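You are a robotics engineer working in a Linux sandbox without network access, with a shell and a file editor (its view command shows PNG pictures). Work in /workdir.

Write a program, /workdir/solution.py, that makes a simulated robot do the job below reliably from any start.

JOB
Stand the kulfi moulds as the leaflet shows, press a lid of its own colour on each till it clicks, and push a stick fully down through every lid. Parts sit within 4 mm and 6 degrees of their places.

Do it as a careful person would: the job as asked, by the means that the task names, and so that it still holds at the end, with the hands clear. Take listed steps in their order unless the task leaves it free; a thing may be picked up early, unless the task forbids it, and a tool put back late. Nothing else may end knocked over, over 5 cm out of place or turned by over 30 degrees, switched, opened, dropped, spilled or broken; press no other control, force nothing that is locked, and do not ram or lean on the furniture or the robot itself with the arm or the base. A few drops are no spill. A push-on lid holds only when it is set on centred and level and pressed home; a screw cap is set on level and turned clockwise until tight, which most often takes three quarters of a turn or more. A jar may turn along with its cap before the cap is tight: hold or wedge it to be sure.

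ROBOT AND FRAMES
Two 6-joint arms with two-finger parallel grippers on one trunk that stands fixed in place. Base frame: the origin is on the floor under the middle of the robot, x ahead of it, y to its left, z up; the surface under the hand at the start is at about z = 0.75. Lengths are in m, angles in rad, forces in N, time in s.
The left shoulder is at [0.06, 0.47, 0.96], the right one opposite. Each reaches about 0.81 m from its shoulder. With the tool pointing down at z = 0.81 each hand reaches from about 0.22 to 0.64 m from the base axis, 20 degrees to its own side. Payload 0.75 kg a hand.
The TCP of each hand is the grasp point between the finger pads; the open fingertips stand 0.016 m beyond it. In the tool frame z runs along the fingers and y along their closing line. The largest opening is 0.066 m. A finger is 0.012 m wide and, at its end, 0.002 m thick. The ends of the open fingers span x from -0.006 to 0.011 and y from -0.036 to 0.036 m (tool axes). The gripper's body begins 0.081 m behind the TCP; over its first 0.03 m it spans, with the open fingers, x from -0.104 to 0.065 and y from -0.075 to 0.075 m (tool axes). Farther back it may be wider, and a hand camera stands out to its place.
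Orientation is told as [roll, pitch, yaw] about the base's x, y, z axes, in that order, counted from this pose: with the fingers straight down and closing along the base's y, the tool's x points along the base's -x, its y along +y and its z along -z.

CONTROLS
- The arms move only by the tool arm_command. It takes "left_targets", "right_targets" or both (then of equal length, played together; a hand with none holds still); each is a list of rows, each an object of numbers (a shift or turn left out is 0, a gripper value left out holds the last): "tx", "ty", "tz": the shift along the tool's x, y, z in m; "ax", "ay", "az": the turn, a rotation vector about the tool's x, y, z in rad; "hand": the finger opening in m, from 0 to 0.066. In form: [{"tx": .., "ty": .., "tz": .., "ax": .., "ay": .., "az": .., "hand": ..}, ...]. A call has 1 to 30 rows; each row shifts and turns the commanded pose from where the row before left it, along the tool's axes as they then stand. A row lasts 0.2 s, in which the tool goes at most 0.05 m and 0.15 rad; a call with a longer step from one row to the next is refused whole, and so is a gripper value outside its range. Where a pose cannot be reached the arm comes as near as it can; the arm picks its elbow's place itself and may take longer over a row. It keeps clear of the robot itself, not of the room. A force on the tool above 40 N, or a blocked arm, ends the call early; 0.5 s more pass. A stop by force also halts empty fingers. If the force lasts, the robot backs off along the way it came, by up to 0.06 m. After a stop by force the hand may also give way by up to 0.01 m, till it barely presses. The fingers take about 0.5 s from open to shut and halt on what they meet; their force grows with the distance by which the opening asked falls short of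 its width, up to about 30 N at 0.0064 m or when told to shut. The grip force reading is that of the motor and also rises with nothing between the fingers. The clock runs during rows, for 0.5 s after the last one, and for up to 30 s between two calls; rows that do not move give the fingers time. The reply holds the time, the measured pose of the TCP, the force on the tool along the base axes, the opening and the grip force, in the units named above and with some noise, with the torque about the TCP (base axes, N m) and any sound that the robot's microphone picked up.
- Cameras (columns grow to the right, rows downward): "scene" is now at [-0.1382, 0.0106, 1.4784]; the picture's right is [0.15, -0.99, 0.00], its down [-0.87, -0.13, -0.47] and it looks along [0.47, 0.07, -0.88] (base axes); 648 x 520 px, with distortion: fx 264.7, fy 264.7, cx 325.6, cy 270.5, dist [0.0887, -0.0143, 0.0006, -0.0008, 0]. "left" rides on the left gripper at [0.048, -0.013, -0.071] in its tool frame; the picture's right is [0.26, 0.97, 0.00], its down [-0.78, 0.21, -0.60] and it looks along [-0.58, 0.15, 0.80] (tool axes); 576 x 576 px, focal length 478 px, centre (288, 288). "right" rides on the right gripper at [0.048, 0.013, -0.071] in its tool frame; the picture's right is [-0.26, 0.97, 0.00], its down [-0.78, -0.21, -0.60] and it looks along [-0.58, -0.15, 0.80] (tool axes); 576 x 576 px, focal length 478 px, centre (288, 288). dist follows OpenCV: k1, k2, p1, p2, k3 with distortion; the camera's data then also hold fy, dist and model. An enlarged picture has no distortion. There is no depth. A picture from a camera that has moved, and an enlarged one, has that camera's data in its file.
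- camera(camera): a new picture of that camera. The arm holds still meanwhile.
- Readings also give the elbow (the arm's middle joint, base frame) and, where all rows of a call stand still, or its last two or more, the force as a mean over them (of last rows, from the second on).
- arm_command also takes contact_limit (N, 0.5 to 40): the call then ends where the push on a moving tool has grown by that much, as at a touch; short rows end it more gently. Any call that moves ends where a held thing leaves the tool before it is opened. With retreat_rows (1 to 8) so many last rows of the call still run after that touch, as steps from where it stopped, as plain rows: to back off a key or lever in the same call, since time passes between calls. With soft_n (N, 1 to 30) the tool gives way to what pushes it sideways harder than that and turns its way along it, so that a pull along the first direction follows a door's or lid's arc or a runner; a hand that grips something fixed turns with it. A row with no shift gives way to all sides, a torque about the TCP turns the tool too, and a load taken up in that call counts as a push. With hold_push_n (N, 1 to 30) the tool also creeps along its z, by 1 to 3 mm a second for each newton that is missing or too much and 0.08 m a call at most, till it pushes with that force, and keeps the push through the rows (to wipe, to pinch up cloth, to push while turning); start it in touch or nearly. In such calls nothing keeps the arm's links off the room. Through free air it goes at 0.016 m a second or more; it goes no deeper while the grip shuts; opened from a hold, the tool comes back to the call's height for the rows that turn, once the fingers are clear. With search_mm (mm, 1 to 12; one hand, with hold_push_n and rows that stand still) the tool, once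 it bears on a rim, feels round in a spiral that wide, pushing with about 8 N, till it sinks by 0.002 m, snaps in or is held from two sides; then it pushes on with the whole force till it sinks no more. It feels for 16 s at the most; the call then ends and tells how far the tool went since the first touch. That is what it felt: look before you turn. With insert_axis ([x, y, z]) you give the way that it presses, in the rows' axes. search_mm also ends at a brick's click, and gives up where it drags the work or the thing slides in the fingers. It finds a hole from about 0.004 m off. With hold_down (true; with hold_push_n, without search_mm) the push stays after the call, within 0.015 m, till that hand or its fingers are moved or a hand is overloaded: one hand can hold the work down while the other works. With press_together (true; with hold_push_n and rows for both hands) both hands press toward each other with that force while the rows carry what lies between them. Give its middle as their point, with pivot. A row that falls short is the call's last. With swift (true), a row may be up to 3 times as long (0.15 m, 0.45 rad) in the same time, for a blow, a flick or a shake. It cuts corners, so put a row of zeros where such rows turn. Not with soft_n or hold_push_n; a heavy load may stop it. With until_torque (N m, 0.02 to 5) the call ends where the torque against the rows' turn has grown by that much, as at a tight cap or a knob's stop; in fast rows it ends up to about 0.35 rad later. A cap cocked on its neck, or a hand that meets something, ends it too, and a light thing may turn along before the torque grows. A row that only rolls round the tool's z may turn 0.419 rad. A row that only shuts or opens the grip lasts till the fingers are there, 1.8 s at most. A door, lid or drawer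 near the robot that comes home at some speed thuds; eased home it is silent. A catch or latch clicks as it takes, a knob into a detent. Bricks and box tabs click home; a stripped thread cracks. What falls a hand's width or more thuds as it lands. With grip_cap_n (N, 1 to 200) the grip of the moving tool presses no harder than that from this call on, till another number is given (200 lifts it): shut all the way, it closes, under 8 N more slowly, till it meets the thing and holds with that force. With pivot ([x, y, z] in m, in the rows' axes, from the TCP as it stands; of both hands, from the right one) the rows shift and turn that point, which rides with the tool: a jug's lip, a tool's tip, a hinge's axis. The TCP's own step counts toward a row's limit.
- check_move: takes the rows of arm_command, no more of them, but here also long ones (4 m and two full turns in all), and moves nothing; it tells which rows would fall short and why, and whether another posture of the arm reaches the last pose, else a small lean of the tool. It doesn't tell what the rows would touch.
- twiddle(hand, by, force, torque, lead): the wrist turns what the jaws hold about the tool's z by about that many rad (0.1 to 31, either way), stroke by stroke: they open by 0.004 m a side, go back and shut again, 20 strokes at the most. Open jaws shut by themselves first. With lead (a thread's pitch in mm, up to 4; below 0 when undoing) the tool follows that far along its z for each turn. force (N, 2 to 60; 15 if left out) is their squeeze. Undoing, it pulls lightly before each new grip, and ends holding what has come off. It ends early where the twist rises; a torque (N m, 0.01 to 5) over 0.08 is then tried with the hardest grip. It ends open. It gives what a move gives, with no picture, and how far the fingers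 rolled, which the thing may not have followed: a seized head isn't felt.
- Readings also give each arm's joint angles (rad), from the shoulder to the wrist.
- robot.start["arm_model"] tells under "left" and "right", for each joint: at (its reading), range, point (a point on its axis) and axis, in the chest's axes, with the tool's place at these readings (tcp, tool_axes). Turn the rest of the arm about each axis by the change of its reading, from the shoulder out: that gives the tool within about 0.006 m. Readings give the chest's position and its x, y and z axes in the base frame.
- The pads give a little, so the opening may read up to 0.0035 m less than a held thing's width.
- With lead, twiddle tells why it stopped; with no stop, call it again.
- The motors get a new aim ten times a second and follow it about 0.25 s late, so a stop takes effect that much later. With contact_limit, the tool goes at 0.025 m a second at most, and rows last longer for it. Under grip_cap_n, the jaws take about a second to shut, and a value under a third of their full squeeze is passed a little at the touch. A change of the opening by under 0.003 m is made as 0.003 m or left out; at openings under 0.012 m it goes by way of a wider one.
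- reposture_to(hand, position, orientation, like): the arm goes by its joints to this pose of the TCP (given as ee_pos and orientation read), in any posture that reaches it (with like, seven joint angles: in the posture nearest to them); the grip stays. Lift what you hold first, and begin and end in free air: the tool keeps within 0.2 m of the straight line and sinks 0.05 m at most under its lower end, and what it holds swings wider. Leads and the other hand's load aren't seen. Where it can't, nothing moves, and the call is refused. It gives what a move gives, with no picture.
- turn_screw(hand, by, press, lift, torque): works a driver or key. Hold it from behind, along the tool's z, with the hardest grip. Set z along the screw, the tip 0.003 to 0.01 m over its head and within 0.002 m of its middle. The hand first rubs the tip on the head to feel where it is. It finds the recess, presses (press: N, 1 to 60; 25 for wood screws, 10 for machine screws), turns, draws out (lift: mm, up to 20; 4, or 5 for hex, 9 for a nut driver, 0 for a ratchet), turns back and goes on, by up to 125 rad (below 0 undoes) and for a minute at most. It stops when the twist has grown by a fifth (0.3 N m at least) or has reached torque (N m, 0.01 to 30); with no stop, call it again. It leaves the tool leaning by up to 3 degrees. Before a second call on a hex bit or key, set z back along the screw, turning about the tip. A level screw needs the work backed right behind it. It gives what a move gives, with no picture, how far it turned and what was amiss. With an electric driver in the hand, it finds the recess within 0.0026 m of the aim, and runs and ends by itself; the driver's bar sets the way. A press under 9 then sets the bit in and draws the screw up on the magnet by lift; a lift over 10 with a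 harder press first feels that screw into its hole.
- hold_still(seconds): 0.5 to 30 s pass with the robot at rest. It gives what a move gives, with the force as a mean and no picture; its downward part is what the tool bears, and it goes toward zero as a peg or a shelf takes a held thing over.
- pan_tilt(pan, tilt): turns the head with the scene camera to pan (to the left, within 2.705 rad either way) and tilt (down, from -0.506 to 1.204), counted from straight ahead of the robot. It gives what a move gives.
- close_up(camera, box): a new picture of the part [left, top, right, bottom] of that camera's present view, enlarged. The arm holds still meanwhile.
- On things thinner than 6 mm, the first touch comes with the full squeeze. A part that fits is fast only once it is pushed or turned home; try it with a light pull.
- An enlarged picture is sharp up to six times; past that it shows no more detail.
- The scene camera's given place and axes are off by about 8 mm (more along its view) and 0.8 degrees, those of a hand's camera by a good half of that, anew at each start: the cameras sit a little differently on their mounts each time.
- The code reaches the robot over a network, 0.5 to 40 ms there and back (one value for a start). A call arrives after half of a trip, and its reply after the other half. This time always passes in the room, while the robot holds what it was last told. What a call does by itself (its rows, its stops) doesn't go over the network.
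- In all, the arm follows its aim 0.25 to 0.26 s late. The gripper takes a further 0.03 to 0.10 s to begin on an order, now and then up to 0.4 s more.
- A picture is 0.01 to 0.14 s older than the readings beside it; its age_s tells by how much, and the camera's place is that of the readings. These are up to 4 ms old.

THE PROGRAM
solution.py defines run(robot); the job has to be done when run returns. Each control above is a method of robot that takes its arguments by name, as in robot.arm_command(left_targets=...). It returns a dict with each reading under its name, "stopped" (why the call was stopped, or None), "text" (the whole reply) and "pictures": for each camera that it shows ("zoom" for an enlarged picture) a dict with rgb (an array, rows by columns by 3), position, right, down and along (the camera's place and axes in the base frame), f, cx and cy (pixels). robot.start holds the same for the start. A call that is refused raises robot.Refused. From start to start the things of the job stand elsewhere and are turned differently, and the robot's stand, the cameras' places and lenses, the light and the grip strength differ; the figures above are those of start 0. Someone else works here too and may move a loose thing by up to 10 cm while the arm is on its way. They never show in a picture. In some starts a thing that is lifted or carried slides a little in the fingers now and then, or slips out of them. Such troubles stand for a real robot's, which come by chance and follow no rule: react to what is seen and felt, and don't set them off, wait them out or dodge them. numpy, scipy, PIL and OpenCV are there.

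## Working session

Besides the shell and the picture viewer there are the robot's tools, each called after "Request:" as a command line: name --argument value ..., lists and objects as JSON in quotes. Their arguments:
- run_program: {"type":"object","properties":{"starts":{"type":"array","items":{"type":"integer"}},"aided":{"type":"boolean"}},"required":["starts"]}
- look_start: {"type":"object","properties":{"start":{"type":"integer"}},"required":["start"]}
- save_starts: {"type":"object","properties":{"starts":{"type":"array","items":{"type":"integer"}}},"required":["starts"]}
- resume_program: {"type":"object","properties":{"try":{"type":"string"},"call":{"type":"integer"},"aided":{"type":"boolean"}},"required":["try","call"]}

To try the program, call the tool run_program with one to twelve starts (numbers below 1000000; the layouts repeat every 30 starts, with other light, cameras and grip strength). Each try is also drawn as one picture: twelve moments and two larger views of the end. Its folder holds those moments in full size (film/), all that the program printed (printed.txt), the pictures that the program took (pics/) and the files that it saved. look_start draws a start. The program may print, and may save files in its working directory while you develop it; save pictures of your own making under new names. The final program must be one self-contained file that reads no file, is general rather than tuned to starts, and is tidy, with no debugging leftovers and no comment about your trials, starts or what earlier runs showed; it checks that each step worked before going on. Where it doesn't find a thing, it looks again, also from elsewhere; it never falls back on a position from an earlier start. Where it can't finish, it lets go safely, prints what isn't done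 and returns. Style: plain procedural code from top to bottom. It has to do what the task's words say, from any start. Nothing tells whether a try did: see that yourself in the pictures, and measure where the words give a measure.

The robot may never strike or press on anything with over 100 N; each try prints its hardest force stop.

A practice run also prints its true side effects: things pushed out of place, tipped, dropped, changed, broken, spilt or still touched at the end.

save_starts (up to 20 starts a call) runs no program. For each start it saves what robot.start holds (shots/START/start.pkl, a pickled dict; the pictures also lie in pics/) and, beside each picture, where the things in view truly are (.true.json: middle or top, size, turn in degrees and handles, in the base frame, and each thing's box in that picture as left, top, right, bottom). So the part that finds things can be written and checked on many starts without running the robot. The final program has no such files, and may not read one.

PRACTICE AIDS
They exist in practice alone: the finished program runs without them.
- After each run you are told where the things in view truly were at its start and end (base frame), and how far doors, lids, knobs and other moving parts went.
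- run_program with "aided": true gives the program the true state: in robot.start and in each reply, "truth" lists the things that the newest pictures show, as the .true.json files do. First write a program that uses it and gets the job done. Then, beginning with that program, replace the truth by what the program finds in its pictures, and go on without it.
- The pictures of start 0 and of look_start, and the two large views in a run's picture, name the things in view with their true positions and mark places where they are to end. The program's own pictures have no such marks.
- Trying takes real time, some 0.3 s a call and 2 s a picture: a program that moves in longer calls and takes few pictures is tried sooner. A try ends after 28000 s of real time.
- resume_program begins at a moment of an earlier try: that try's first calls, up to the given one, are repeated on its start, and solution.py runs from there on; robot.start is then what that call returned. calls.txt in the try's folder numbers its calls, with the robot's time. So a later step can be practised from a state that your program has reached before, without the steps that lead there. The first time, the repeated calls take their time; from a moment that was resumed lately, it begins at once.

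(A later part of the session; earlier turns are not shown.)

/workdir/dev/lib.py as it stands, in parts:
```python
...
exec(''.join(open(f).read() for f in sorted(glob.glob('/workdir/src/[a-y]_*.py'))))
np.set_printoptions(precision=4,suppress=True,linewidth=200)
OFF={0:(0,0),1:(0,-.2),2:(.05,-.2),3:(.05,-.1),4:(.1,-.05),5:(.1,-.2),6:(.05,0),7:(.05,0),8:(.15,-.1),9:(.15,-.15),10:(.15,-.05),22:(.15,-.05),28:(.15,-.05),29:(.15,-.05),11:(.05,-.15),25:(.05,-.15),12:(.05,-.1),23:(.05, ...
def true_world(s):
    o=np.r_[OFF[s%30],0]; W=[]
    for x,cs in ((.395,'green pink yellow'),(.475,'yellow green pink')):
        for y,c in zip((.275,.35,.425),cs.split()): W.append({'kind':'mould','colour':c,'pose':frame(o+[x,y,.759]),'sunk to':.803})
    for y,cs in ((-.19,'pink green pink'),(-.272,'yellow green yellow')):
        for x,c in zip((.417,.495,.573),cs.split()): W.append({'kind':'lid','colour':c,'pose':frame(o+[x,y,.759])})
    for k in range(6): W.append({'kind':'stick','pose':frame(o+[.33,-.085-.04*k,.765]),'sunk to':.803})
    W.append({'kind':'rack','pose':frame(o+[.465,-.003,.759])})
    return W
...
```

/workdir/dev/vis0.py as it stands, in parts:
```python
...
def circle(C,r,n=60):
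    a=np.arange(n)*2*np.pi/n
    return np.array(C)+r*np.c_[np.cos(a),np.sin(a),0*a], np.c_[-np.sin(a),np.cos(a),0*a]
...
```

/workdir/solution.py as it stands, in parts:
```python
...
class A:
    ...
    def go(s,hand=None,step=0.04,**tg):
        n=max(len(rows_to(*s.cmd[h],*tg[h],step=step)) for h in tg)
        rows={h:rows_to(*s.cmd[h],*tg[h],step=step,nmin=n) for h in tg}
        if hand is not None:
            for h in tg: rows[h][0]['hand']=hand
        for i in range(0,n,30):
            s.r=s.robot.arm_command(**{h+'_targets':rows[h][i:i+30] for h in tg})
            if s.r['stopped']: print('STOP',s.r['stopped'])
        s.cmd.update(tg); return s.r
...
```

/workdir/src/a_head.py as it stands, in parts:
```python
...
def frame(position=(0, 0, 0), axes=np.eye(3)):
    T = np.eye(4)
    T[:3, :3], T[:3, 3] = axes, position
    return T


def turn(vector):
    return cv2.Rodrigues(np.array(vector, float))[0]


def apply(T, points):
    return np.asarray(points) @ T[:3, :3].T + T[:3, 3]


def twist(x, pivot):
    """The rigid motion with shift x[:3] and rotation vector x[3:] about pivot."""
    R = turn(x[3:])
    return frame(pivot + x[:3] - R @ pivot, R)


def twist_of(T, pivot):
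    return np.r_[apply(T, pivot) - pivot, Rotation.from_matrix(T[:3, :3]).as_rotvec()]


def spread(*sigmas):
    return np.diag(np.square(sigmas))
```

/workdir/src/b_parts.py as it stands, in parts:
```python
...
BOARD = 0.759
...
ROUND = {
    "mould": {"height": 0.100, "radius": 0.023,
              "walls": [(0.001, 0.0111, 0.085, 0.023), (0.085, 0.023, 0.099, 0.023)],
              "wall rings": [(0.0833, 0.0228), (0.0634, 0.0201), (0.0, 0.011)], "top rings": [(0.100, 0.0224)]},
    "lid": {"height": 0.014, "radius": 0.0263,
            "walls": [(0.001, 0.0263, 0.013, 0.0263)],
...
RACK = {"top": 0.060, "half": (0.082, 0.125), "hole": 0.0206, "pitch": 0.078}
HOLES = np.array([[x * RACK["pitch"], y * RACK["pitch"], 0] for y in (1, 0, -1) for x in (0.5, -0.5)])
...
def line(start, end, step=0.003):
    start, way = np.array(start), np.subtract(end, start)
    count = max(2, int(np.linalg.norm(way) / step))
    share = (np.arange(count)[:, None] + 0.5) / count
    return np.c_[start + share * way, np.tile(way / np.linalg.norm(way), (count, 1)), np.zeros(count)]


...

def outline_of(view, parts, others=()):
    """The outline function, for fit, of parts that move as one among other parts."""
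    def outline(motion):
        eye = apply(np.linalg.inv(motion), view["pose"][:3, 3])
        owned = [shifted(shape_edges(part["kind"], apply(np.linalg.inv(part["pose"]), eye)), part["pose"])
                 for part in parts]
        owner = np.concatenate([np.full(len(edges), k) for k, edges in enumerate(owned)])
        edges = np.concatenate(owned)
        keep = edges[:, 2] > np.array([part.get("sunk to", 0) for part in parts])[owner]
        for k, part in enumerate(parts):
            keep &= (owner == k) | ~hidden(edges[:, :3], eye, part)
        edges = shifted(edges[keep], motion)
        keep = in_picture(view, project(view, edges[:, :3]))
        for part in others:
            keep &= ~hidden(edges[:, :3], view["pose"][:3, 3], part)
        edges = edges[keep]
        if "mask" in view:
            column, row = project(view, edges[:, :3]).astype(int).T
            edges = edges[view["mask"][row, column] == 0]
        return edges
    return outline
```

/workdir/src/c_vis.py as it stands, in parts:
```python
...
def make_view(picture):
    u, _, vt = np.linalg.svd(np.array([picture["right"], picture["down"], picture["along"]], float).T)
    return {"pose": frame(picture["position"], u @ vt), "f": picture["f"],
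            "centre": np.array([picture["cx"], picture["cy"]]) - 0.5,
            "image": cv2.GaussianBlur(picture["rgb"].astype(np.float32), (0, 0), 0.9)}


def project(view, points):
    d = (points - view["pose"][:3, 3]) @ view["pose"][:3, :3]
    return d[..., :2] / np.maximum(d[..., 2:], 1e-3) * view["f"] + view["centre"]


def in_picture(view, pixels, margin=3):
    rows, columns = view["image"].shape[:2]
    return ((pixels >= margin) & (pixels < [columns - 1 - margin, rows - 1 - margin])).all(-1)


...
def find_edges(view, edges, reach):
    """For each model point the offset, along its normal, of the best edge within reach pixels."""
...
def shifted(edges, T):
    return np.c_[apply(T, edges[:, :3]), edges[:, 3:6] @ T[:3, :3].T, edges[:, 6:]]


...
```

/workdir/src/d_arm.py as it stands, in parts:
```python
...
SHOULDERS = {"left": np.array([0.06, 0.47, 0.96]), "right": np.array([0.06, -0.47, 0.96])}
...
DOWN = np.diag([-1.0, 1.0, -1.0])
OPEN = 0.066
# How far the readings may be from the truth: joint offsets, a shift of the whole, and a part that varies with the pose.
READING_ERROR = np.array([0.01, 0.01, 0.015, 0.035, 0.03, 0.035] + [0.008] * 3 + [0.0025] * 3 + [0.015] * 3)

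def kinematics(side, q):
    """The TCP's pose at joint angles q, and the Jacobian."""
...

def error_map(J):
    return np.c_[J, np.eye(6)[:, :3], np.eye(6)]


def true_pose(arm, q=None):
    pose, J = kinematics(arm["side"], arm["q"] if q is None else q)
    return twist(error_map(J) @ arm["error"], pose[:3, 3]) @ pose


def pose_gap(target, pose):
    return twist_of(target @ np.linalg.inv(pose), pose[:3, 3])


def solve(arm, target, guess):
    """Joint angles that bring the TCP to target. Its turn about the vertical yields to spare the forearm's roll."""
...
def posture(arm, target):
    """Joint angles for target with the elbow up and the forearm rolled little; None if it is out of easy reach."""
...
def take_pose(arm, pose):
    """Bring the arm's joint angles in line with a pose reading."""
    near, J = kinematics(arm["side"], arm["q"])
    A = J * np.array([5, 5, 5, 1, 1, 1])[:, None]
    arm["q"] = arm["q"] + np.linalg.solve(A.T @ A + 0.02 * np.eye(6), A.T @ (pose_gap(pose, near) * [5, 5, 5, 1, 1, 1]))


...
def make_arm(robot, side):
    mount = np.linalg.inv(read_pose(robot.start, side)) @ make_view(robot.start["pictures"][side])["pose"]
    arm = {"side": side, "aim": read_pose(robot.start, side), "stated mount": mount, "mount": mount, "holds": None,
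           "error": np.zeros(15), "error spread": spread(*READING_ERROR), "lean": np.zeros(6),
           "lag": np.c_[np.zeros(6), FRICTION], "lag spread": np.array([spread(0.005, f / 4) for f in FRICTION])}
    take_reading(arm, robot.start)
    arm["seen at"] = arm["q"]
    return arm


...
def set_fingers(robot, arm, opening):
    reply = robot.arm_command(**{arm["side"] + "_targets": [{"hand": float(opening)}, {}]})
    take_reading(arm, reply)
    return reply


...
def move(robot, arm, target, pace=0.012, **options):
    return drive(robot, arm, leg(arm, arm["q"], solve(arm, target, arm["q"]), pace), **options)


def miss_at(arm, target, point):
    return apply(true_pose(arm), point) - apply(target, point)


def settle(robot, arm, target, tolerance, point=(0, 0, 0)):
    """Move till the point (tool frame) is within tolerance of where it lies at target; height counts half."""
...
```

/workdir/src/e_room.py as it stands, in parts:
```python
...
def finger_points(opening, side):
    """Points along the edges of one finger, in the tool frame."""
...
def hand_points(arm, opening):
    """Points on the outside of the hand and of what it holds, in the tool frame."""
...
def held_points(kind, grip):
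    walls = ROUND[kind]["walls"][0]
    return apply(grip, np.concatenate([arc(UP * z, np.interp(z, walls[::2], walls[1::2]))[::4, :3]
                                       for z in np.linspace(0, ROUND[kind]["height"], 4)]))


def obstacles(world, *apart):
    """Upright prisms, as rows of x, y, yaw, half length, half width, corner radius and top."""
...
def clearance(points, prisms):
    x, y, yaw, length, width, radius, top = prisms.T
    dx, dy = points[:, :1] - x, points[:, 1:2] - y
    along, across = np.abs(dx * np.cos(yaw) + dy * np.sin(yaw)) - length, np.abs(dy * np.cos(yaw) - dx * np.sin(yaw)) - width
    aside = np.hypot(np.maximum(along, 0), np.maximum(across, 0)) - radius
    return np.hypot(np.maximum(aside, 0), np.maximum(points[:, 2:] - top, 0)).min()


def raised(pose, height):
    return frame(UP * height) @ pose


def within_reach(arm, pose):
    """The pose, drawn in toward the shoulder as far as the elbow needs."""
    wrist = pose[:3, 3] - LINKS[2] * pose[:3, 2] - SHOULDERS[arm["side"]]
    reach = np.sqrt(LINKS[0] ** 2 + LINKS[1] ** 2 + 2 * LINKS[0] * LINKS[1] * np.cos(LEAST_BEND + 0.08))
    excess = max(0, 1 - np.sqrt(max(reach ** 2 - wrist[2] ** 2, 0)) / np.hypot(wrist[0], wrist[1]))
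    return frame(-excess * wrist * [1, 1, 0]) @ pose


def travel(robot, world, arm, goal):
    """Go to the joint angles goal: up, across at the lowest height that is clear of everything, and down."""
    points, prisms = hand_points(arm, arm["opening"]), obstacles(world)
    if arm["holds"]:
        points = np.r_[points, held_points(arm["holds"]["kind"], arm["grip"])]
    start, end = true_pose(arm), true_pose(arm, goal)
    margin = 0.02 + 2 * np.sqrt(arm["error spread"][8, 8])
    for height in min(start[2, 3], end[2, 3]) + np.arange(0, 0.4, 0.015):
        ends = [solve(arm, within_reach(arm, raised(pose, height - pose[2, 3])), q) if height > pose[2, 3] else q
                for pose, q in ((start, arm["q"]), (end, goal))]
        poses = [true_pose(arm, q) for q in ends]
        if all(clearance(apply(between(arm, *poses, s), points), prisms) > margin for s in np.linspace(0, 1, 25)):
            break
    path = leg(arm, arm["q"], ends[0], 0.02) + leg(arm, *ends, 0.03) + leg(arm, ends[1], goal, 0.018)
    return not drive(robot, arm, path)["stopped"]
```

```bash
cd /workdir; python3 - <<'E'
s=open('src/d_arm.py').read()
s=s.replace('''def error_map(J):
    return np.c_[J, np.eye(6)[:, :3], np.eye(6)]
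''','''def error_map(J):
    return np.c_[J, np.eye(6)[:, :3], np.eye(6), np.zeros((6, 6))]
''')
s=s.replace('''# How far the readings may be from the truth: joint offsets, a shift of the whole, and a part that varies with the pose.
READING_ERROR = np.array([0.01, 0.01, 0.015, 0.035, 0.03, 0.035] + [0.008] * 3 + [0.0025] * 3 + [0.015] * 3)''',
'''# What is estimated for each arm, with its spread: joint offsets, a shift of the whole arm,
# a twist that varies with the posture, and the twist of a held part in the fingers.
ERRORS = np.array([0.01, 0.01, 0.015, 0.035, 0.03, 0.035] + [0.008] * 3 + [0.0025] * 3 + [0.015] * 3
                  + [0.0015, 0.0005, 0.0015, 0.04, 0.04, 0.03])
POSTURE, GRIP = slice(9, 15), slice(15, 21)''')
s=s.replace('"error": np.zeros(15), "error spread": spread(*READING_ERROR)','"error": np.zeros(21), "error spread": spread(*ERRORS)')
s=s.replace('arm["seen at"] = arm["q"]','arm["seen at"] = arm["aim"]')
s=s.replace('''def pose_gap(''','''def grip_of(arm):
    """The pose of the held part in the tool frame."""
    return twist(arm["error"][GRIP], PAD) @ arm["grip"]


def pose_gap(''')
s=s.replace('OPEN = 0.066\n','OPEN = 0.066\nPAD = np.array([0.003, 0.0, 0.008])\n')
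open('src/d_arm.py','w').write(s)
s=open('src/e_room.py').read()
s=s.replace('held_points(arm["holds"]["kind"], arm["grip"])','held_points(arm["holds"]["kind"], grip_of(arm))')
s=s.replace('''    margin = 0.02 + 2 * np.sqrt(arm["error spread"][8, 8])
''','''    margin = 0.018 + np.sqrt(arm["error spread"][8, 8])
''')
s+='''
def tool_pose(point, yaw, tilt):
    """The TCP's pose with the pads at point and the fingers leaning by tilt toward yaw."""
    R = turn(UP * yaw) @ turn([0, -tilt, 0]) @ DOWN
    return frame(point - R @ PAD, R)


def stance(arm, point, tilt, opening, rise, prisms):
    """The cost and pose of the best way to have the pads at point and to move straight up from there by rise."""
    points, best = hand_points(arm, opening), (np.inf, None)
    bearing = np.arctan2(*(point - SHOULDERS[arm["side"]])[1::-1])
    for swivel in np.array([0, 15, -15, 30, -30, 45, -45, 60, -60, 75, -75, 90, -90, 105, -105, 120, -120]) * DEG:
        pose = tool_pose(point, bearing + swivel, tilt)
        outside = apply(pose, points)
        room = min(clearance(outside, prisms), outside[points[:, 2] < -0.06, 2].min() - BOARD)
        cost = swivel ** 2 + (max(0, 0.02 - room) / 0.005) ** 2
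        if room < 0.006 or cost > best[0]:
            continue
        for height in (rise, 0):
            q = posture(arm, raised(pose, height))
            if q is None:
                cost = np.inf
                break
            cost += (max(0, 0.75 - q[2]) / 0.16) ** 2 + (max(0, 0.35 - abs(q[4])) / 0.25) ** 2 + q[3] ** 2
        if cost < best[0]:
            best = (cost, pose)
    return best

'''
open('src/e_room.py','w').write(s)
E
cat > src/f_look.py <<'E'

# ---------------------------------------------------------------- looking

FINGER_EDGES = np.array([[8.7, 0.2, 16], [-1.4, 0, 15.2], [11.7, 8.4, 0], [-11.4, 2.7, -14]]) * MM


def note(*a):
    pass


def show(*a):
    pass


def cover_hand(view, arm, body):
    """Mask the pixels of the fingers, and of the hand's body if asked."""
    mask = view.setdefault("mask", np.zeros(view["image"].shape[:2], np.uint8))
    groups = [finger_points(arm["opening"], side) for side in (1, -1)]
    if body:
        points = hand_points(arm, arm["opening"])
        groups += [points[(points[:, 2] < -0.05) & (points[:, 2] > -0.1) & (points[:, 0] > -0.05)],
                   points[(points[:, 2] < -0.06) & (np.abs(points[:, 1]) < 0.03)]]
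    for points in groups:
        hull = cv2.convexHull(np.clip(project(view, apply(true_pose(arm), points)), -9000, 9000).astype(np.int32))
        cv2.fillConvexPoly(mask, hull, 1)
        cv2.polylines(mask, [hull], True, 1, 12)


def hand_picture(robot, arm):
    view = make_view(robot.camera(camera=arm["side"])["pictures"][arm["side"]])
    take_pose(arm, view["pose"] @ np.linalg.inv(arm["stated mount"]))
    return view


def calibrate_mount(robot, arm):
    """Find where the hand's camera truly sits from the outline of the open fingertips."""
    view = hand_picture(robot, arm)
    view["pose"] = arm["stated mount"]
    tips = [(FINGER_EDGES + [0, arm["opening"] / 2, 0]) * [1, side, 1] for side in (1, -1)]
    edges = np.concatenate([line(tip[a], tip[b], 0.0013)[1:] for tip in tips for a, b in ((0, 1), (0, 2), (1, 3))])
    motion, _, share = fit(view, lambda T: shifted(edges, T), view["pose"][:3, 3], spread(*[0.0045] * 3, *[0.007] * 3))
    note('mount', arm['side'], twist_of(motion, view["pose"][:3, 3]) * 1000, share)
    if share > 0.7:
        arm["mount"] = np.linalg.inv(motion) @ arm["stated mount"]
    return share > 0.7


def renew(arm, block, kept):
    """Keep only a share of what is known about one block of the arm's errors."""
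    keep = np.ones(len(ERRORS))
    keep[block] = kept
    arm["error"] = arm["error"] * keep
    arm["error spread"] = arm["error spread"] * np.outer(keep, keep) + np.diag((1 - keep ** 2) * ERRORS ** 2)


def absorb(arm, H, measured, covariance):
    prior = H @ arm["error spread"] @ H.T
    gain = arm["error spread"] @ H.T @ np.linalg.inv(prior)
    arm["error"] = arm["error"] + gain @ measured
    arm["error spread"] = arm["error spread"] - gain @ (prior - covariance) @ gain.T


def standing(world):
    return [part for part in world["parts"] if not part.get("held")]


def in_hand(arm):
    """The held part, as a list, with its pose brought up to date."""
    if not arm["holds"]:
        return []
    arm["holds"]["pose"] = true_pose(arm) @ grip_of(arm)
    return [arm["holds"]]


def look(robot, world, arm):
    """Take a hand picture and correct the arm's estimate by the parts in it. Returns the view and whether that worked."""
    view = hand_picture(robot, arm)
    read, J = kinematics(arm["side"], arm["q"])
    renew(arm, POSTURE, np.exp(-(np.linalg.norm(pose_gap(read, arm["seen at"]) * [1, 1, 1, 0.2, 0.2, 0.2]) + MM) / 0.15))
    arm["seen at"] = read
    view["pose"] = true_pose(arm) @ arm["mount"]
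    cover_hand(view, arm, False)
    H, pivot = error_map(J), read[:3, 3]
    outline = outline_of(view, standing(world), in_hand(arm), 0.32)
    for doubt in (0, 1):
        arm["error spread"][POSTURE, POSTURE] += doubt * 4 * spread(*ERRORS[POSTURE])
        motion, covariance, share = fit(view, outline, pivot, H @ arm["error spread"] @ H.T)
        note('look', arm['side'][0], len(outline(motion)), share, twist_of(motion, pivot) * 1000, np.sqrt(np.diag(covariance))[:3] * 1000)
        if share > 0.55:
            break
    show('look', view, outline(motion))
    if share > 0.45:
        absorb(arm, H, twist_of(np.linalg.inv(motion), pivot), covariance)
        view["pose"] = true_pose(arm) @ arm["mount"]
    return view, share > 0.45


def refit(view, world, part, prior, others=()):
    """Correct one part's pose by a view. Returns whether it was seen there."""
    outline = outline_of(view, [part], [p for p in standing(world) if p is not part] + list(others))
    pivot = apply(part["pose"], UP * part_height(part))
    motion, covariance, share = fit(view, outline, pivot, prior)
    note('refit', part['kind'], len(outline(motion)), share, twist_of(motion, pivot) * 1000, np.sqrt(np.diag(covariance)) * 1000)
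    show('refit', view, outline(motion))
    if share > 0.5:
        part["pose"] = motion @ part["pose"]
    return share > 0.5


def part_height(part):
    return RACK["top"] if part["kind"] == "rack" else ROUND[part["kind"]]["height"]


def see_held(view, world, arm, from_hand):
    """Correct the pose of the held part by a hand view or a head view. Returns whether it was seen."""
    pose = true_pose(arm)
    H = error_map(kinematics(arm["side"], arm["q"])[1]) * (not from_hand)
    H[:3, 15:18] = H[3:, 18:] = pose[:3, :3]
    outline = outline_of(view, in_hand(arm), standing(world))
    pivot = apply(pose, PAD)
    motion, covariance, share = fit(view, outline, pivot, H @ arm["error spread"] @ H.T)
    note('held', from_hand, len(outline(motion)), share, twist_of(motion, pivot) * 1000, np.sqrt(np.diag(covariance)) * 1000)
    show('held', view, outline(motion))
    if share > 0.45:
        absorb(arm, H, twist_of(motion, pivot), covariance)
    return share > 0.45


def head_view(robot, world, point, radius):
    """An enlarged picture from the head's camera of what lies within radius of point."""
    lens = world["lens"]
    d = (apply(np.linalg.inv(world["head fix"]), point) - lens["position"]) @ np.array([lens["right"], lens["down"], lens["along"]]).T
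    flat = d[:2] / d[2]
    k1, k2 = lens.get("dist", (0, 0))[:2]
    middle = flat * (1 + k1 * (flat @ flat) + k2 * (flat @ flat) ** 2) * lens["f"] + [lens["cx"], lens["cy"]]
    size = np.array(lens["rgb"].shape[1::-1])
    half = np.minimum(lens["f"] * radius / d[2] * size / size[0], size / 2 - 1)
    middle = np.clip(middle, half, size - half)
    box = [int(round(x)) for x in (*(middle - half), *(middle + half))]
    view = make_view(robot.close_up(camera="scene", box=box)["pictures"]["zoom"])
    view["pose"] = world["head fix"] @ view["pose"]
    return view

E
python3 - <<'E'
s=open('/workdir/src/b_parts.py').read()
s=s.replace('''def outline_of(view, parts, others=()):
    """The outline function, for fit, of parts that move as one among other parts."""
''','''def outline_of(view, parts, others=(), farthest=9.0):
    """The outline function, for fit, of parts that move as one among other parts."""
    parts = [part for part in parts if np.linalg.norm((part["pose"] - view["pose"])[:2, 3]) < farthest]

''').replace('''    def outline(motion):
        eye''','''    def outline(motion):
        if not parts:
            return np.zeros((0, 7))
        eye''')
s=s.replace('''        keep = in_picture(view, project(view, edges[:, :3]))
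''','''        keep = in_picture(view, project(view, edges[:, :3])) & ((edges[:, :3] - view["pose"][:3, 3]) @ view["pose"][:3, 2] > 0.03)
''')
open('/workdir/src/b_parts.py','w').write(s)
E
cat > src/g_plan.py <<'E'

# ---------------------------------------------------------------- choosing how to carry a part

# For each kind: the heights at which to grip it, the opening to approach with, and how far it must rise to come free.
GRIPS = {"mould": ((0.086,), OPEN, 0.050), "lid": ((0.0115,), OPEN, 0.025), "stick": ((0.070, 0.095, 0.120), 0.026, 0.040)}
TILTS = np.array([20, 12, 28, 4, 36, 44, 50, 56, -8, 62, 68]) * DEG


def plan(world, arm, part, source, target, rise):
    """The cheapest way for the arm to take the part from source and set it on target, coming from rise above that."""
    heights, opening, lift = GRIPS[part["kind"]]
    prisms = obstacles(world, part, *(p for p in world["parts"] if p["kind"] == "mould" and part["kind"] != "mould"
                                      and np.linalg.norm(p["pose"][:2, 3] - target[:2]) < 0.01))
    best = {"cost": np.inf}
    for height in heights:
        for tilt in TILTS:
            cost = ((tilt - 18 * DEG) / (16 * DEG)) ** 2 + (height - heights[0]) / 0.02
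            if cost < best["cost"]:
                sink = max(0, target[2] + height - 0.02 - source[2]) * 0
                there, put = stance(arm, target + UP * height, tilt, opening, rise, prisms)
                if cost + there < best["cost"]:
                    here, take = stance(arm, source + UP * height, tilt, opening, lift, prisms)
                    if cost + there + here < best["cost"]:
                        best = {"cost": cost + there + here, "arm": arm, "take": take, "put": put, "tilt": tilt, "height": height}
    return best

E
cat >> dev/lib.py <<'E'
def fixed_of(W,o):
    F=[[*p['pose'][:2,3],0,0,0,.056 if p['kind']=='mould' else .038,.80] for p in W if p['kind'] in('mould','stick')]
    return F+[[.658+.05+o[0],.095+o[1],0,.05,.215,0,1.06]]
E
cat > dev/t6.py <<'E'
from lib import *
class Rb: pass
rb=Rb(); rb.start=pickle.load(open(f'/workdir/shots/0/start.pkl','rb'))
arms=[make_arm(rb,h) for h in SHOULDERS]
seen=set()
for s in range(30):
  if OFF[s] in seen: continue
  seen.add(OFF[s]); W=true_world(s); world={'parts':W,'fixed':fixed_of(W,OFF[s])}; rack=W[-1]; out=[]; t0=time.time()
  spots=apply(rack['pose'],[[-.13,y,0] for y in (0.02,.06,.1,.14)]+[[x,.175,0] for x in (-.08,-.03)])
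  used=[]
  for kind in ('mould','lid','stick'):
    for k in range(6):
      col=['green','yellow','pink'][k//2]; hole=apply(rack['pose'],HOLES[k])
      tgt,rise={'mould':(hole+UP*.002,.07),'lid':(hole+UP*.092,.025),'stick':(hole+UP*.075,.05)}[kind]
      cand=[p for p in W if p['kind']==kind and p.get('colour',col)==col and not any(p is u for u in used)]
      if kind=='stick': cand=[cand[0],cand[-1]]
      best=min(((plan(world,a,p,p['pose'][:3,3],tgt,rise),p) for a in arms for p in cand),key=lambda x:x[0]['cost']); b,p=best
      d=lambda b:f"{b['arm']['side'][0]}{b['tilt']/DEG:.0f}"+(f"h{b['height']*1000:.0f}" if kind=='stick' else '')+f"({b['cost']:.0f})" if b['cost']<1e9 else 'X'
      txt=d(b); c=b['cost']
      if c>12 and kind!='stick':
        for q in cand:
          for sp in spots:
            b2=min((plan(world,a,q,sp,tgt,rise) for a in arms),key=lambda x:x['cost'])
            if b2['cost']+8>c: continue
            b1=min((plan(world,a,q,q['pose'][:3,3],sp,.02) for a in arms),key=lambda x:x['cost'])
            if b1['cost']+b2['cost']+8<c: c=b1['cost']+b2['cost']+8; txt=d(b1)+'>'+d(b2); p=q
      out.append(txt); used.append(p); p['pose']=frame(tgt if kind!='stick' else hole+UP*.012); p.pop('sunk to',0)
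    out.append('|')
  print(OFF[s],' '.join(out),round(time.time()-t0))
E
cd dev; timeout 560 python3 t6.py
```

```text
(0, 0) l20(1) l4(1) l28(1) l20(1) l20(0)>r20(0) l36(4) | r20(1)>l12(1) r28(2) r28(1) r12(5) r20(0) r28(5) | l20h70(0) l28h70(0) r28h70(2) r20h70(0) r20h70(0) r20h70(0) | 6
(0, -0.2) r28(1) l44(11) r36(2) l20(0)>r20(0) r44(5) l20(0)>r12(0) | r12(1) r20(2) r20(1) r4(2) r12(1) r28(8) | r20h70(1) r20h70(1) r20h70(1) r20h70(1) r20h70(0) r20h70(0) | 5
(0.05, -0.2) r36(1) l20(3)>r20(0) r44(6) l20(0)>r20(0) r56(7) l20(0)>r12(0) | r20(1) r20(2) r20(1) r4(2) r12(1) r28(8) | r20h70(1) r20h70(1) r20h70(1) r20h70(1) r20h70(1) r20h70(0) | 5
(0.05, -0.1) l44(6) l28(4) l20(0)>r20(0) l20(0)>r20(0) l20(0)>r20(0) l20(0)>r20(0) | r28(3) r28(2) r20(1) r4(2) r20(1) r28(7) | r36h70(4) r20h70(1) r28h70(1) r20h70(0) r20h70(0) r20h70(0) | 7
(0.1, -0.05) l44(6) l28(4) l20(0)>r36(2) l12(0)>r28(1) l20(0)>r28(1) l20(0)>r20(0) | r20(1)>l44(6) r36(5) r36(5) r28(5) r28(1) r28(7) | l44h70(4) r44h70(4) r50h70(4) r28h70(1) r28h70(1) r20h70(0) | 9
(0.1, -0.2) r44(3) l28(4)>r20(0) r56(10) l28(1)>r20(0) r62(11) l28(0)>r12(0) | r28(2) r20(2) r20(1) r4(2) r20(2) r28(9) | r28h70(3) r20h70(1) r20h70(1) r20h70(1) r20h70(1) r20h70(0) | 6
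(0.05, 0) l28(2) l12(2) l36(8) l28(2) l20(0)>r28(1) l36(8) | r28(1)>l28(1) r36(6) r36(3) r20(5) r28(1) r28(5) | l28h70(0) l36h70(1) l44h70(3) r28h70(1) r28h70(1) r20h70(0) | 7
(0.15, -0.1) l20(0)>r56(7) l44(12) l28(0)>r44(3) l28(1)>r28(1) l20(0)>r36(1) l36(1)>r20(0) | r50(25) r36(6) r44(7) r28(7) r36(3) r20(7) | r56h70(8) r50h70(4) r50h70(4) r28h70(1) r36h70(2) r20h70(0) | 11
(0.15, -0.15) l28(1)>r44(4) l28(6)>r28(1) l28(1)>r36(1) l36(1)>r20(0) l28(0)>r28(1) l28(0)>r20(1) | r44(18) r28(1) r36(3) r12(6) r36(3) r20(7) | r50h70(6) r28h70(3) r36h70(4) r20h70(1) r28h70(1) r20h70(0) | 12
(0.15, -0.05) l56(10) l36(6) l20(0)>r50(5) l20(0)>r36(1) l20(0)>r36(2) l28(1)>r20(0) | r36(2)>l50(14) r28(3)>l36(2) r44(14) r36(10) r44(4) r20(10) | l56h70(8) r50h70(5) r56h70(6) r36h70(3) r50h70(5) r28h70(0) | 12
(0.05, -0.15) r44(3) l36(6) r62(11) l20(0)>r20(0) l20(0)>r20(0) l20(0)>r20(0) | r20(2) r20(3) r12(1) r4(2) r20(1) r20(6) | r28h70(2) r20h70(1) r20h70(1) r20h70(1) r20h70(0) r20h70(0) | 8
(0, -0.05) l28(2) l12(2) l36(8) l28(2) l20(0)>r20(0) l44(11) | r28(4) r20(2) r20(0) r4(2) r20(0) r20(5) | l28h70(1) r20h70(2) r20h70(1) r20h70(0) r20h70(0) r20h70(0) | 6
(0.1, 0) l36(4) l20(4) l20(0)>r50(4) l36(6) l20(0)>r36(1) l20(0)>r20(0) | r28(1)>l36(3) r28(4)>l20(0) r44(10) r28(6) r36(2) r20(5) | l36h70(2) l44h70(3) r50h70(5) r36h70(3) r36h70(3) r20h70(0) | 11
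(0, -0.15) r36(2) l28(4) r50(6) l20(0)>r20(0) r56(8) l20(0)>r20(0) | r12(1) r12(2) r12(1) r4(2) r12(1) r28(6) | r20h70(1) r20h70(1) r20h70(1) r20h70(0) r20h70(0) r20h70(0) | 6
(0.1, -0.1) l56(10) l36(5) l20(0)>r36(1) l20(0)>r20(0) l20(0)>r20(0) l20(0)>r20(0) | r36(12) r28(2) r28(2) r12(4) r20(1) r28(6) | r50h70(5) r28h70(2) r36h70(4) r20h70(0) r28h70(1) r20h70(0) | 11
(0, -0.1) l36(4) l20(3) l20(0)>r20(0) l36(6) l20(0)>r20(0) l20(0)>r12(0) | r20(1) r20(2) r20(0) r4(2) r12(0) r28(7) | r28h70(2) r20h70(1) r20h70(0) r20h70(0) r20h70(0) r20h70(0) | 9
```

```bash
cd /workdir; sed -i '/sink = max(0/d' src/g_plan.py; python3 - <<'E'
s=open('/workdir/src/f_look.py').read()
a=s.index('def note(');b=s.index('def cover_hand')
open('/workdir/src/f_look.py','w').write(s[:a]+s[b:])
E
cat > src/h_act.py <<'E'

# ---------------------------------------------------------------- picking up and setting down

def go_to(robot, world, arm, pose):
    goal = posture(arm, pose)
    return travel(robot, world, arm, solve(arm, pose, arm["q"]) if goal is None else goal)


def park(robot, world, arm):
    shoulder = SHOULDERS[arm["side"]]
    return go_to(robot, world, arm, tool_pose(shoulder + [0.30, np.copysign(0.02, shoulder[1]), 0.10], 0, 10 * DEG))


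def viewpoint(world, arm, pose):
    """A pose a little back from pose and well clear of everything, from which the hand's camera sees the place."""
    pose, prisms = pose @ frame(-0.04 * UP), obstacles(world)
    while clearance(apply(pose, hand_points(arm, arm["opening"])), prisms) < 0.016 + np.sqrt(arm["error spread"][8, 8]):
        pose = raised(pose, 0.005)
    return within_reach(arm, pose)


def pads_on(part, height, R):
    return frame(apply(part["pose"], UP * height) - R @ PAD, R)


def grasp(robot, world, arm, part, height, R):
    """Close the fingers on the part at that height. Returns whether it is between them."""
    opening = GRIPS[part["kind"]][1]
    set_fingers(robot, arm, OPEN)
    if not go_to(robot, world, arm, viewpoint(world, arm, pads_on(part, height, R))):
        return False
    if arm["mount"] is arm["stated mount"] and not calibrate_mount(robot, arm):
        return False
    view, seen = look(robot, world, arm)
    if not (seen and refit(view, world, part, STANDING)):
        return False
    set_fingers(robot, arm, opening)
    if not go_to(robot, world, arm, raised(pads_on(part, height, R), 0.006)):
        return False
    view, seen = look(robot, world, arm)
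    if not (seen and refit(view, world, part, STANDING)):
        return False
    settle(robot, arm, pads_on(part, height, true_pose(arm)[:3, :3]), 1.2 * MM, PAD)
    note('pre-close', miss_at(arm, pads_on(part, height, true_pose(arm)[:3, :3]), PAD) * 1000)
    arm["grip"] = np.linalg.inv(true_pose(arm)) @ part["pose"]
    arm["grip"][1, 3] -= apply(arm["grip"], UP * height)[1]
    reply = set_fingers(robot, arm, 0)
    note('closed', arm["opening"], reply[arm["side"] + "_gripper_force"])
    if not 0.4 < arm["opening"] / (2 * ROUND[part["kind"]]["radius"]) < 1.1:
        return False
    arm["holds"], part["held"] = part, True
    part.pop("sunk to", None)
    renew(arm, GRIP, 0)
    return True


def holding_at(arm, foot, R=None, axis=UP):
    """The TCP's pose that stands the held part along axis with its foot there."""
    grip, R = grip_of(arm), true_pose(arm)[:3, :3] if R is None else R
    R = Rotation.align_vectors([axis], [R @ grip[:3, 2]])[0].as_matrix() @ R
    return frame(foot - R @ grip[:3, 3], R)


def let_go(robot, arm, opening):
    part = in_hand(arm)[0]
    arm["holds"], part["held"] = None, False
    return set_fingers(robot, arm, opening)


STANDING = spread(0.002, 0.002, 0.001, 0.02, 0.02, 0.001)
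E
cat > dev/hooks.py <<'E'

import pickle, time
np.set_printoptions(precision=2,suppress=True,linewidth=200)
DBG={'n':0,'log':open('log.txt','w'),'calls':0}
def note(*a):
    DBG['log'].write(f"[{DBG['calls']}] "+' '.join(np.array2string(np.asarray(x),precision=1,floatmode='fixed').replace('  ',' ') if isinstance(x,np.ndarray) else f'{x:.4g}' if isinstance(x,float) else str(x) for x in a)+'\n'); DBG['log'].flush()
def show(tag,v,e):
    im=np.clip(v['image'][:,:,::-1],0,255).astype(np.uint8).copy()
    if 'mask' in v:
        cs,_=cv2.findContours(v['mask'],cv2.RETR_LIST,cv2.CHAIN_APPROX_SIMPLE); cv2.drawContours(im,cs,-1,(255,0,255),1)
    if len(e):
        o,s,a=find_edges(v,e,2)
        for u,oo,ss in zip(project(v,e[:,:3]),o,s):
            cv2.circle(im,tuple(np.round(u*16).astype(int).tolist()),16,(255,60,0) if ss>0 and abs(oo)<1 else (0,0,255),-1,cv2.LINE_AA,4)
    if im.shape[0]==576: im=im[::-1,::-1]
    DBG['n']+=1; cv2.imwrite(f"d{DBG['calls']:04d}_{DBG['n']%100:02d}_{tag}.jpg",im)
class Spy:
    def __init__(s,r): s.r=r; s.start=r.start; s.Refused=r.Refused; s.truth=None
    def __getattr__(s,n):
        f=getattr(s.r,n)
        def g(*a,**k):
            DBG['calls']+=1; r=f(*a,**k)
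            if r.get('truth'): s.truth=r['truth']
            extra=[l for l in r.get('text','').split('\n') if not l.startswith(('t:','left','right','chest','head')) and l.strip()]
            if n=='arm_command' and (r['stopped'] or extra): note('  >>',r['stopped'],extra)
            return r
        return g
def true_world(o):
    W=[]
    for x,cs in ((.395,'green pink yellow'),(.475,'yellow green pink')):
        for y,c in zip((.275,.35,.425),cs.split()): W.append({'kind':'mould','colour':c,'pose':frame(o+[x,y,.759]),'sunk to':.803})
    for y,cs in ((-.19,'pink green pink'),(-.272,'yellow green yellow')):
        for x,c in zip((.417,.495,.573),cs.split()): W.append({'kind':'lid','colour':c,'pose':frame(o+[x,y,.759])})
    for k in range(6): W.append({'kind':'stick','pose':frame(o+[.33,-.085-.04*k,.765]),'sunk to':.803})
    W.append({'kind':'rack','pose':frame(o+[.465,-.003,.759])})
    F=[[*p['pose'][:2,3],0,0,0,.056 if p['kind']=='mould' else .038,.80] for p in W if p['kind'] in('mould','stick')]
    return {'parts':W,'fixed':F+[[.658+.05+o[0],.095+o[1],0,.05,.215,0,1.06]]}
def offs(robot):
    st=[t['centre'] for t in robot.start['truth'] if 'stick' in t['name']]
    return np.array([st[0][0]-0.33,min(c[1] for c in st)+0.285,0])
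E
cat > dev/x1.py <<'E'

def tell(robot,part):
    c=apply(part['pose'],UP*{'mould':.05,'lid':.01,'stick':.0675}[part['kind']])
    t=min((t for t in robot.truth if part['kind'] in t['name']),key=lambda t:np.linalg.norm(t['centre']-c),default=None)
    if t: note('TRUTH',t['name'],'est-true',(c-t['centre'])*1000,'tilt',t['tilt'],'est tilt',float(np.degrees(np.arccos(part['pose'][2,2]))),t['foot_top_z'])
def over(robot,world,arm,way,target,gap,base=None):
    go_to(robot,world,arm,holding_at(arm,target+UP*gap,way['put'][:3,:3]))
    for k in range(2):
        view,ok=look(robot,world,arm)
        if base is not None: refit(view,world,base,STANDING,in_hand(arm)); target[:2]=apply(base['pose'],UP*part_height(base))[:2]
        see_held(view,world,arm,True)
        hv=head_view(robot,world,target+UP*0.04,0.1); cover_hand(hv,arm,True); see_held(hv,world,arm,False)
        tell(robot,in_hand(arm)[0]); note('grip',arm['error'][GRIP]*1000)
        n=DBG['calls']; foot=grip_of(arm)[:3,3]; ok=settle(robot,arm,holding_at(arm,target+UP*gap),0.8*MM,foot); note('settle',ok,DBG['calls']-n,(in_hand(arm)[0]['pose'][:3,3]-target-UP*gap)*1000)
def run(robot):
    robot=Spy(robot)
    world=true_world(offs(robot)); W=world['parts']; rack=W[-1]
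    arms=[make_arm(robot,s) for s in SHOULDERS]
    for a in arms: park(robot,world,a)
    c=rack['pose'][:3,3]; robot.pan_tilt(pan=float(np.arctan2(c[1]+.05,c[0]+.15)),tilt=float(np.arctan2(.7,c[0]+.12)))
    world['lens']=robot.camera(camera='scene')['pictures']['scene']; world['head fix']=np.eye(4)
    v=head_view(robot,world,c,0.3); ol=outline_of(v,W); M,C,q=fit(v,ol,v['pose'][:3,3],spread(.012,.008,.012,.014,.014,.014)); world['head fix']=np.linalg.inv(M); note('head',q); show('head',v,ol(M))
    hole=apply(rack['pose'],HOLES[1]); base=None
    for kind,tgt,rise in (('mould',hole+UP*.002,.07),('lid',hole+UP*.1,.025),('stick',hole+UP*.075,.05)):
        way,part=min(((plan(world,a,p,p['pose'][:3,3],tgt,rise),p) for a in arms for p in W if p['kind']==kind and p.get('colour','green')=='green'),key=lambda x:x[0]['cost'])
        arm=way['arm']; note('PLAN',kind,arm['side'],way['tilt']/DEG,way['cost'])
        if not grasp(robot,world,arm,part,way['height'],way['take'][:3,:3]): note('FAIL'); return
        move(robot,arm,raised(true_pose(arm),GRIPS[kind][2]),free=False)
        view,ok=look(robot,world,arm); see_held(view,world,arm,True); tell(robot,in_hand(arm)[0])
        if kind=='mould':
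            over(robot,world,arm,way,tgt,0.07); steps=[.03,.012,.004,0,-.004]
        elif kind=='lid':
            tgt=apply(base['pose'],UP*.1); over(robot,world,arm,way,tgt,0.015,base); steps=[0,-.004,-.008,-.012,-.016]
        else:
            tgt=apply(base['pose'],UP*.02); over(robot,world,arm,way,tgt,0.010,base); steps=[-.005,-.012,-.02,-.035,-.05]
        for g in steps:
            r=move(robot,arm,holding_at(arm,tgt+UP*g),pace=0.006,free=g>0.01)
            note('down',g,(in_hand(arm)[0]['pose'][:3,3]-tgt)*1000,np.array(r[arm['side']+'_force']),arm['opening'])
            hv=head_view(robot,world,hole+UP*.1,0.08); tell(robot,part); show('down',hv,[])
        let_go(robot,arm,GRIPS[kind][1]); go_to(robot,world,arm,viewpoint(world,arm,true_pose(arm)))
        view,ok=look(robot,world,arm); refit(view,world,part,spread(.003,.003,.005,.04,.04,.001)); tell(robot,part); note('rel',(part['pose'][:3,3]-hole)*1000)
        park(robot,world,arm); hv=head_view(robot,world,hole+UP*.1,0.08); show('end',hv,[]); base=part
        note('err',arm['error'][:15]*1000,'lag',arm['lag'].T*1000)
E
cat > build.sh <<'E'
#!/bin/bash
# usage: build.sh [experiment file]
cat src/[a-y]_*.py dev/hooks.py "$@" > solution.py
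python3 -m py_compile solution.py
E
chmod +x build.sh; sed -i 's|^np.set_printoptions|def note(*a): pass\ndef show(*a): pass\nnp.set_printoptions|' dev/lib.py; ./build.sh dev/x1.py
```

```text
(no output)
```

Request:
run_program --starts '[0]' --aided true

```text
start 0: the program ran to its end; ended at 145 s after 126 calls; force stops 0; side effects: none; picture: runs/013_start0/film.png
truly, at the start (base frame, m): green kulfi mould middle [0.475, 0.35, 0.809], turned -90.0 degrees; bamboo stick middle [0.33, -0.085, 0.832], turned -90.0 degrees; green kulfi mould middle [0.395, 0.275, 0.809], turned -90.0 degrees; bamboo stick middle [0.33, -0.125, 0.832], turned -90.0 degrees; yellow kulfi mould middle [0.395, 0.425, 0.809], turned -90.0 degrees; bamboo stick middle [0.33, -0.165, 0.832], turned -90.0 degrees; yellow kulfi mould middle [0.475, 0.275, 0.809], turned -90.0 degrees; bamboo stick middle [0.33, -0.205, 0.832], turned -90.0 degrees; pink kulfi mould middle [0.475, 0.425, 0.809], turned -90.0 degrees; bamboo stick middle [0.33, -0.245, 0.832], turned -90.0 degrees; pink kulfi mould middle [0.395, 0.35, 0.809], turned -90.0 degrees; bamboo stick middle [0.33, -0.285, 0.832], turned -90.0 degrees; green kulfi lid middle [0.495, -0.19, 0.769], turned 0.0 degrees; green kulfi lid middle [0.495, -0.272, 0.769], turned 0.0 degrees; yellow kulfi lid middle [0.573, -0.272, 0.769], turned 0.0 degrees; yellow kulfi lid middle [0.417, -0.272, 0.769], turned -90.0 degrees
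truly, at the end (base frame, m): green kulfi mould middle [0.475, 0.35, 0.809], turned -90.0 degrees; bamboo stick middle [0.424, 0.076, 0.849], turned -68.0 degrees; green kulfi mould middle [0.424, 0.076, 0.812], turned -76.0 degrees; bamboo stick middle [0.33, -0.125, 0.832], turned -90.0 degrees; yellow kulfi mould middle [0.395, 0.425, 0.809], turned -90.0 degrees; bamboo stick middle [0.33, -0.165, 0.832], turned -90.0 degrees; yellow kulfi mould middle [0.475, 0.275, 0.809], turned -90.0 degrees; bamboo stick middle [0.33, -0.205, 0.832], turned -90.0 degrees; pink kulfi mould middle [0.475, 0.425, 0.809], turned -90.0 degrees; bamboo stick middle [0.33, -0.245, 0.832], turned -90.0 degrees; pink kulfi mould middle [0.395, 0.35, 0.809], turned -90.0 degrees; bamboo stick middle [0.33, -0.285, 0.832], turned -90.0 degrees; green kulfi lid middle [0.495, -0.19, 0.769], turned 0.0 degrees; green kulfi lid middle [0.424, 0.076, 0.861], turned 29.0 degrees; yellow kulfi lid middle [0.573, -0.272, 0.769], turned 0.0 degrees; yellow kulfi lid middle [0.417, -0.272, 0.769], turned -90.0 degrees
```

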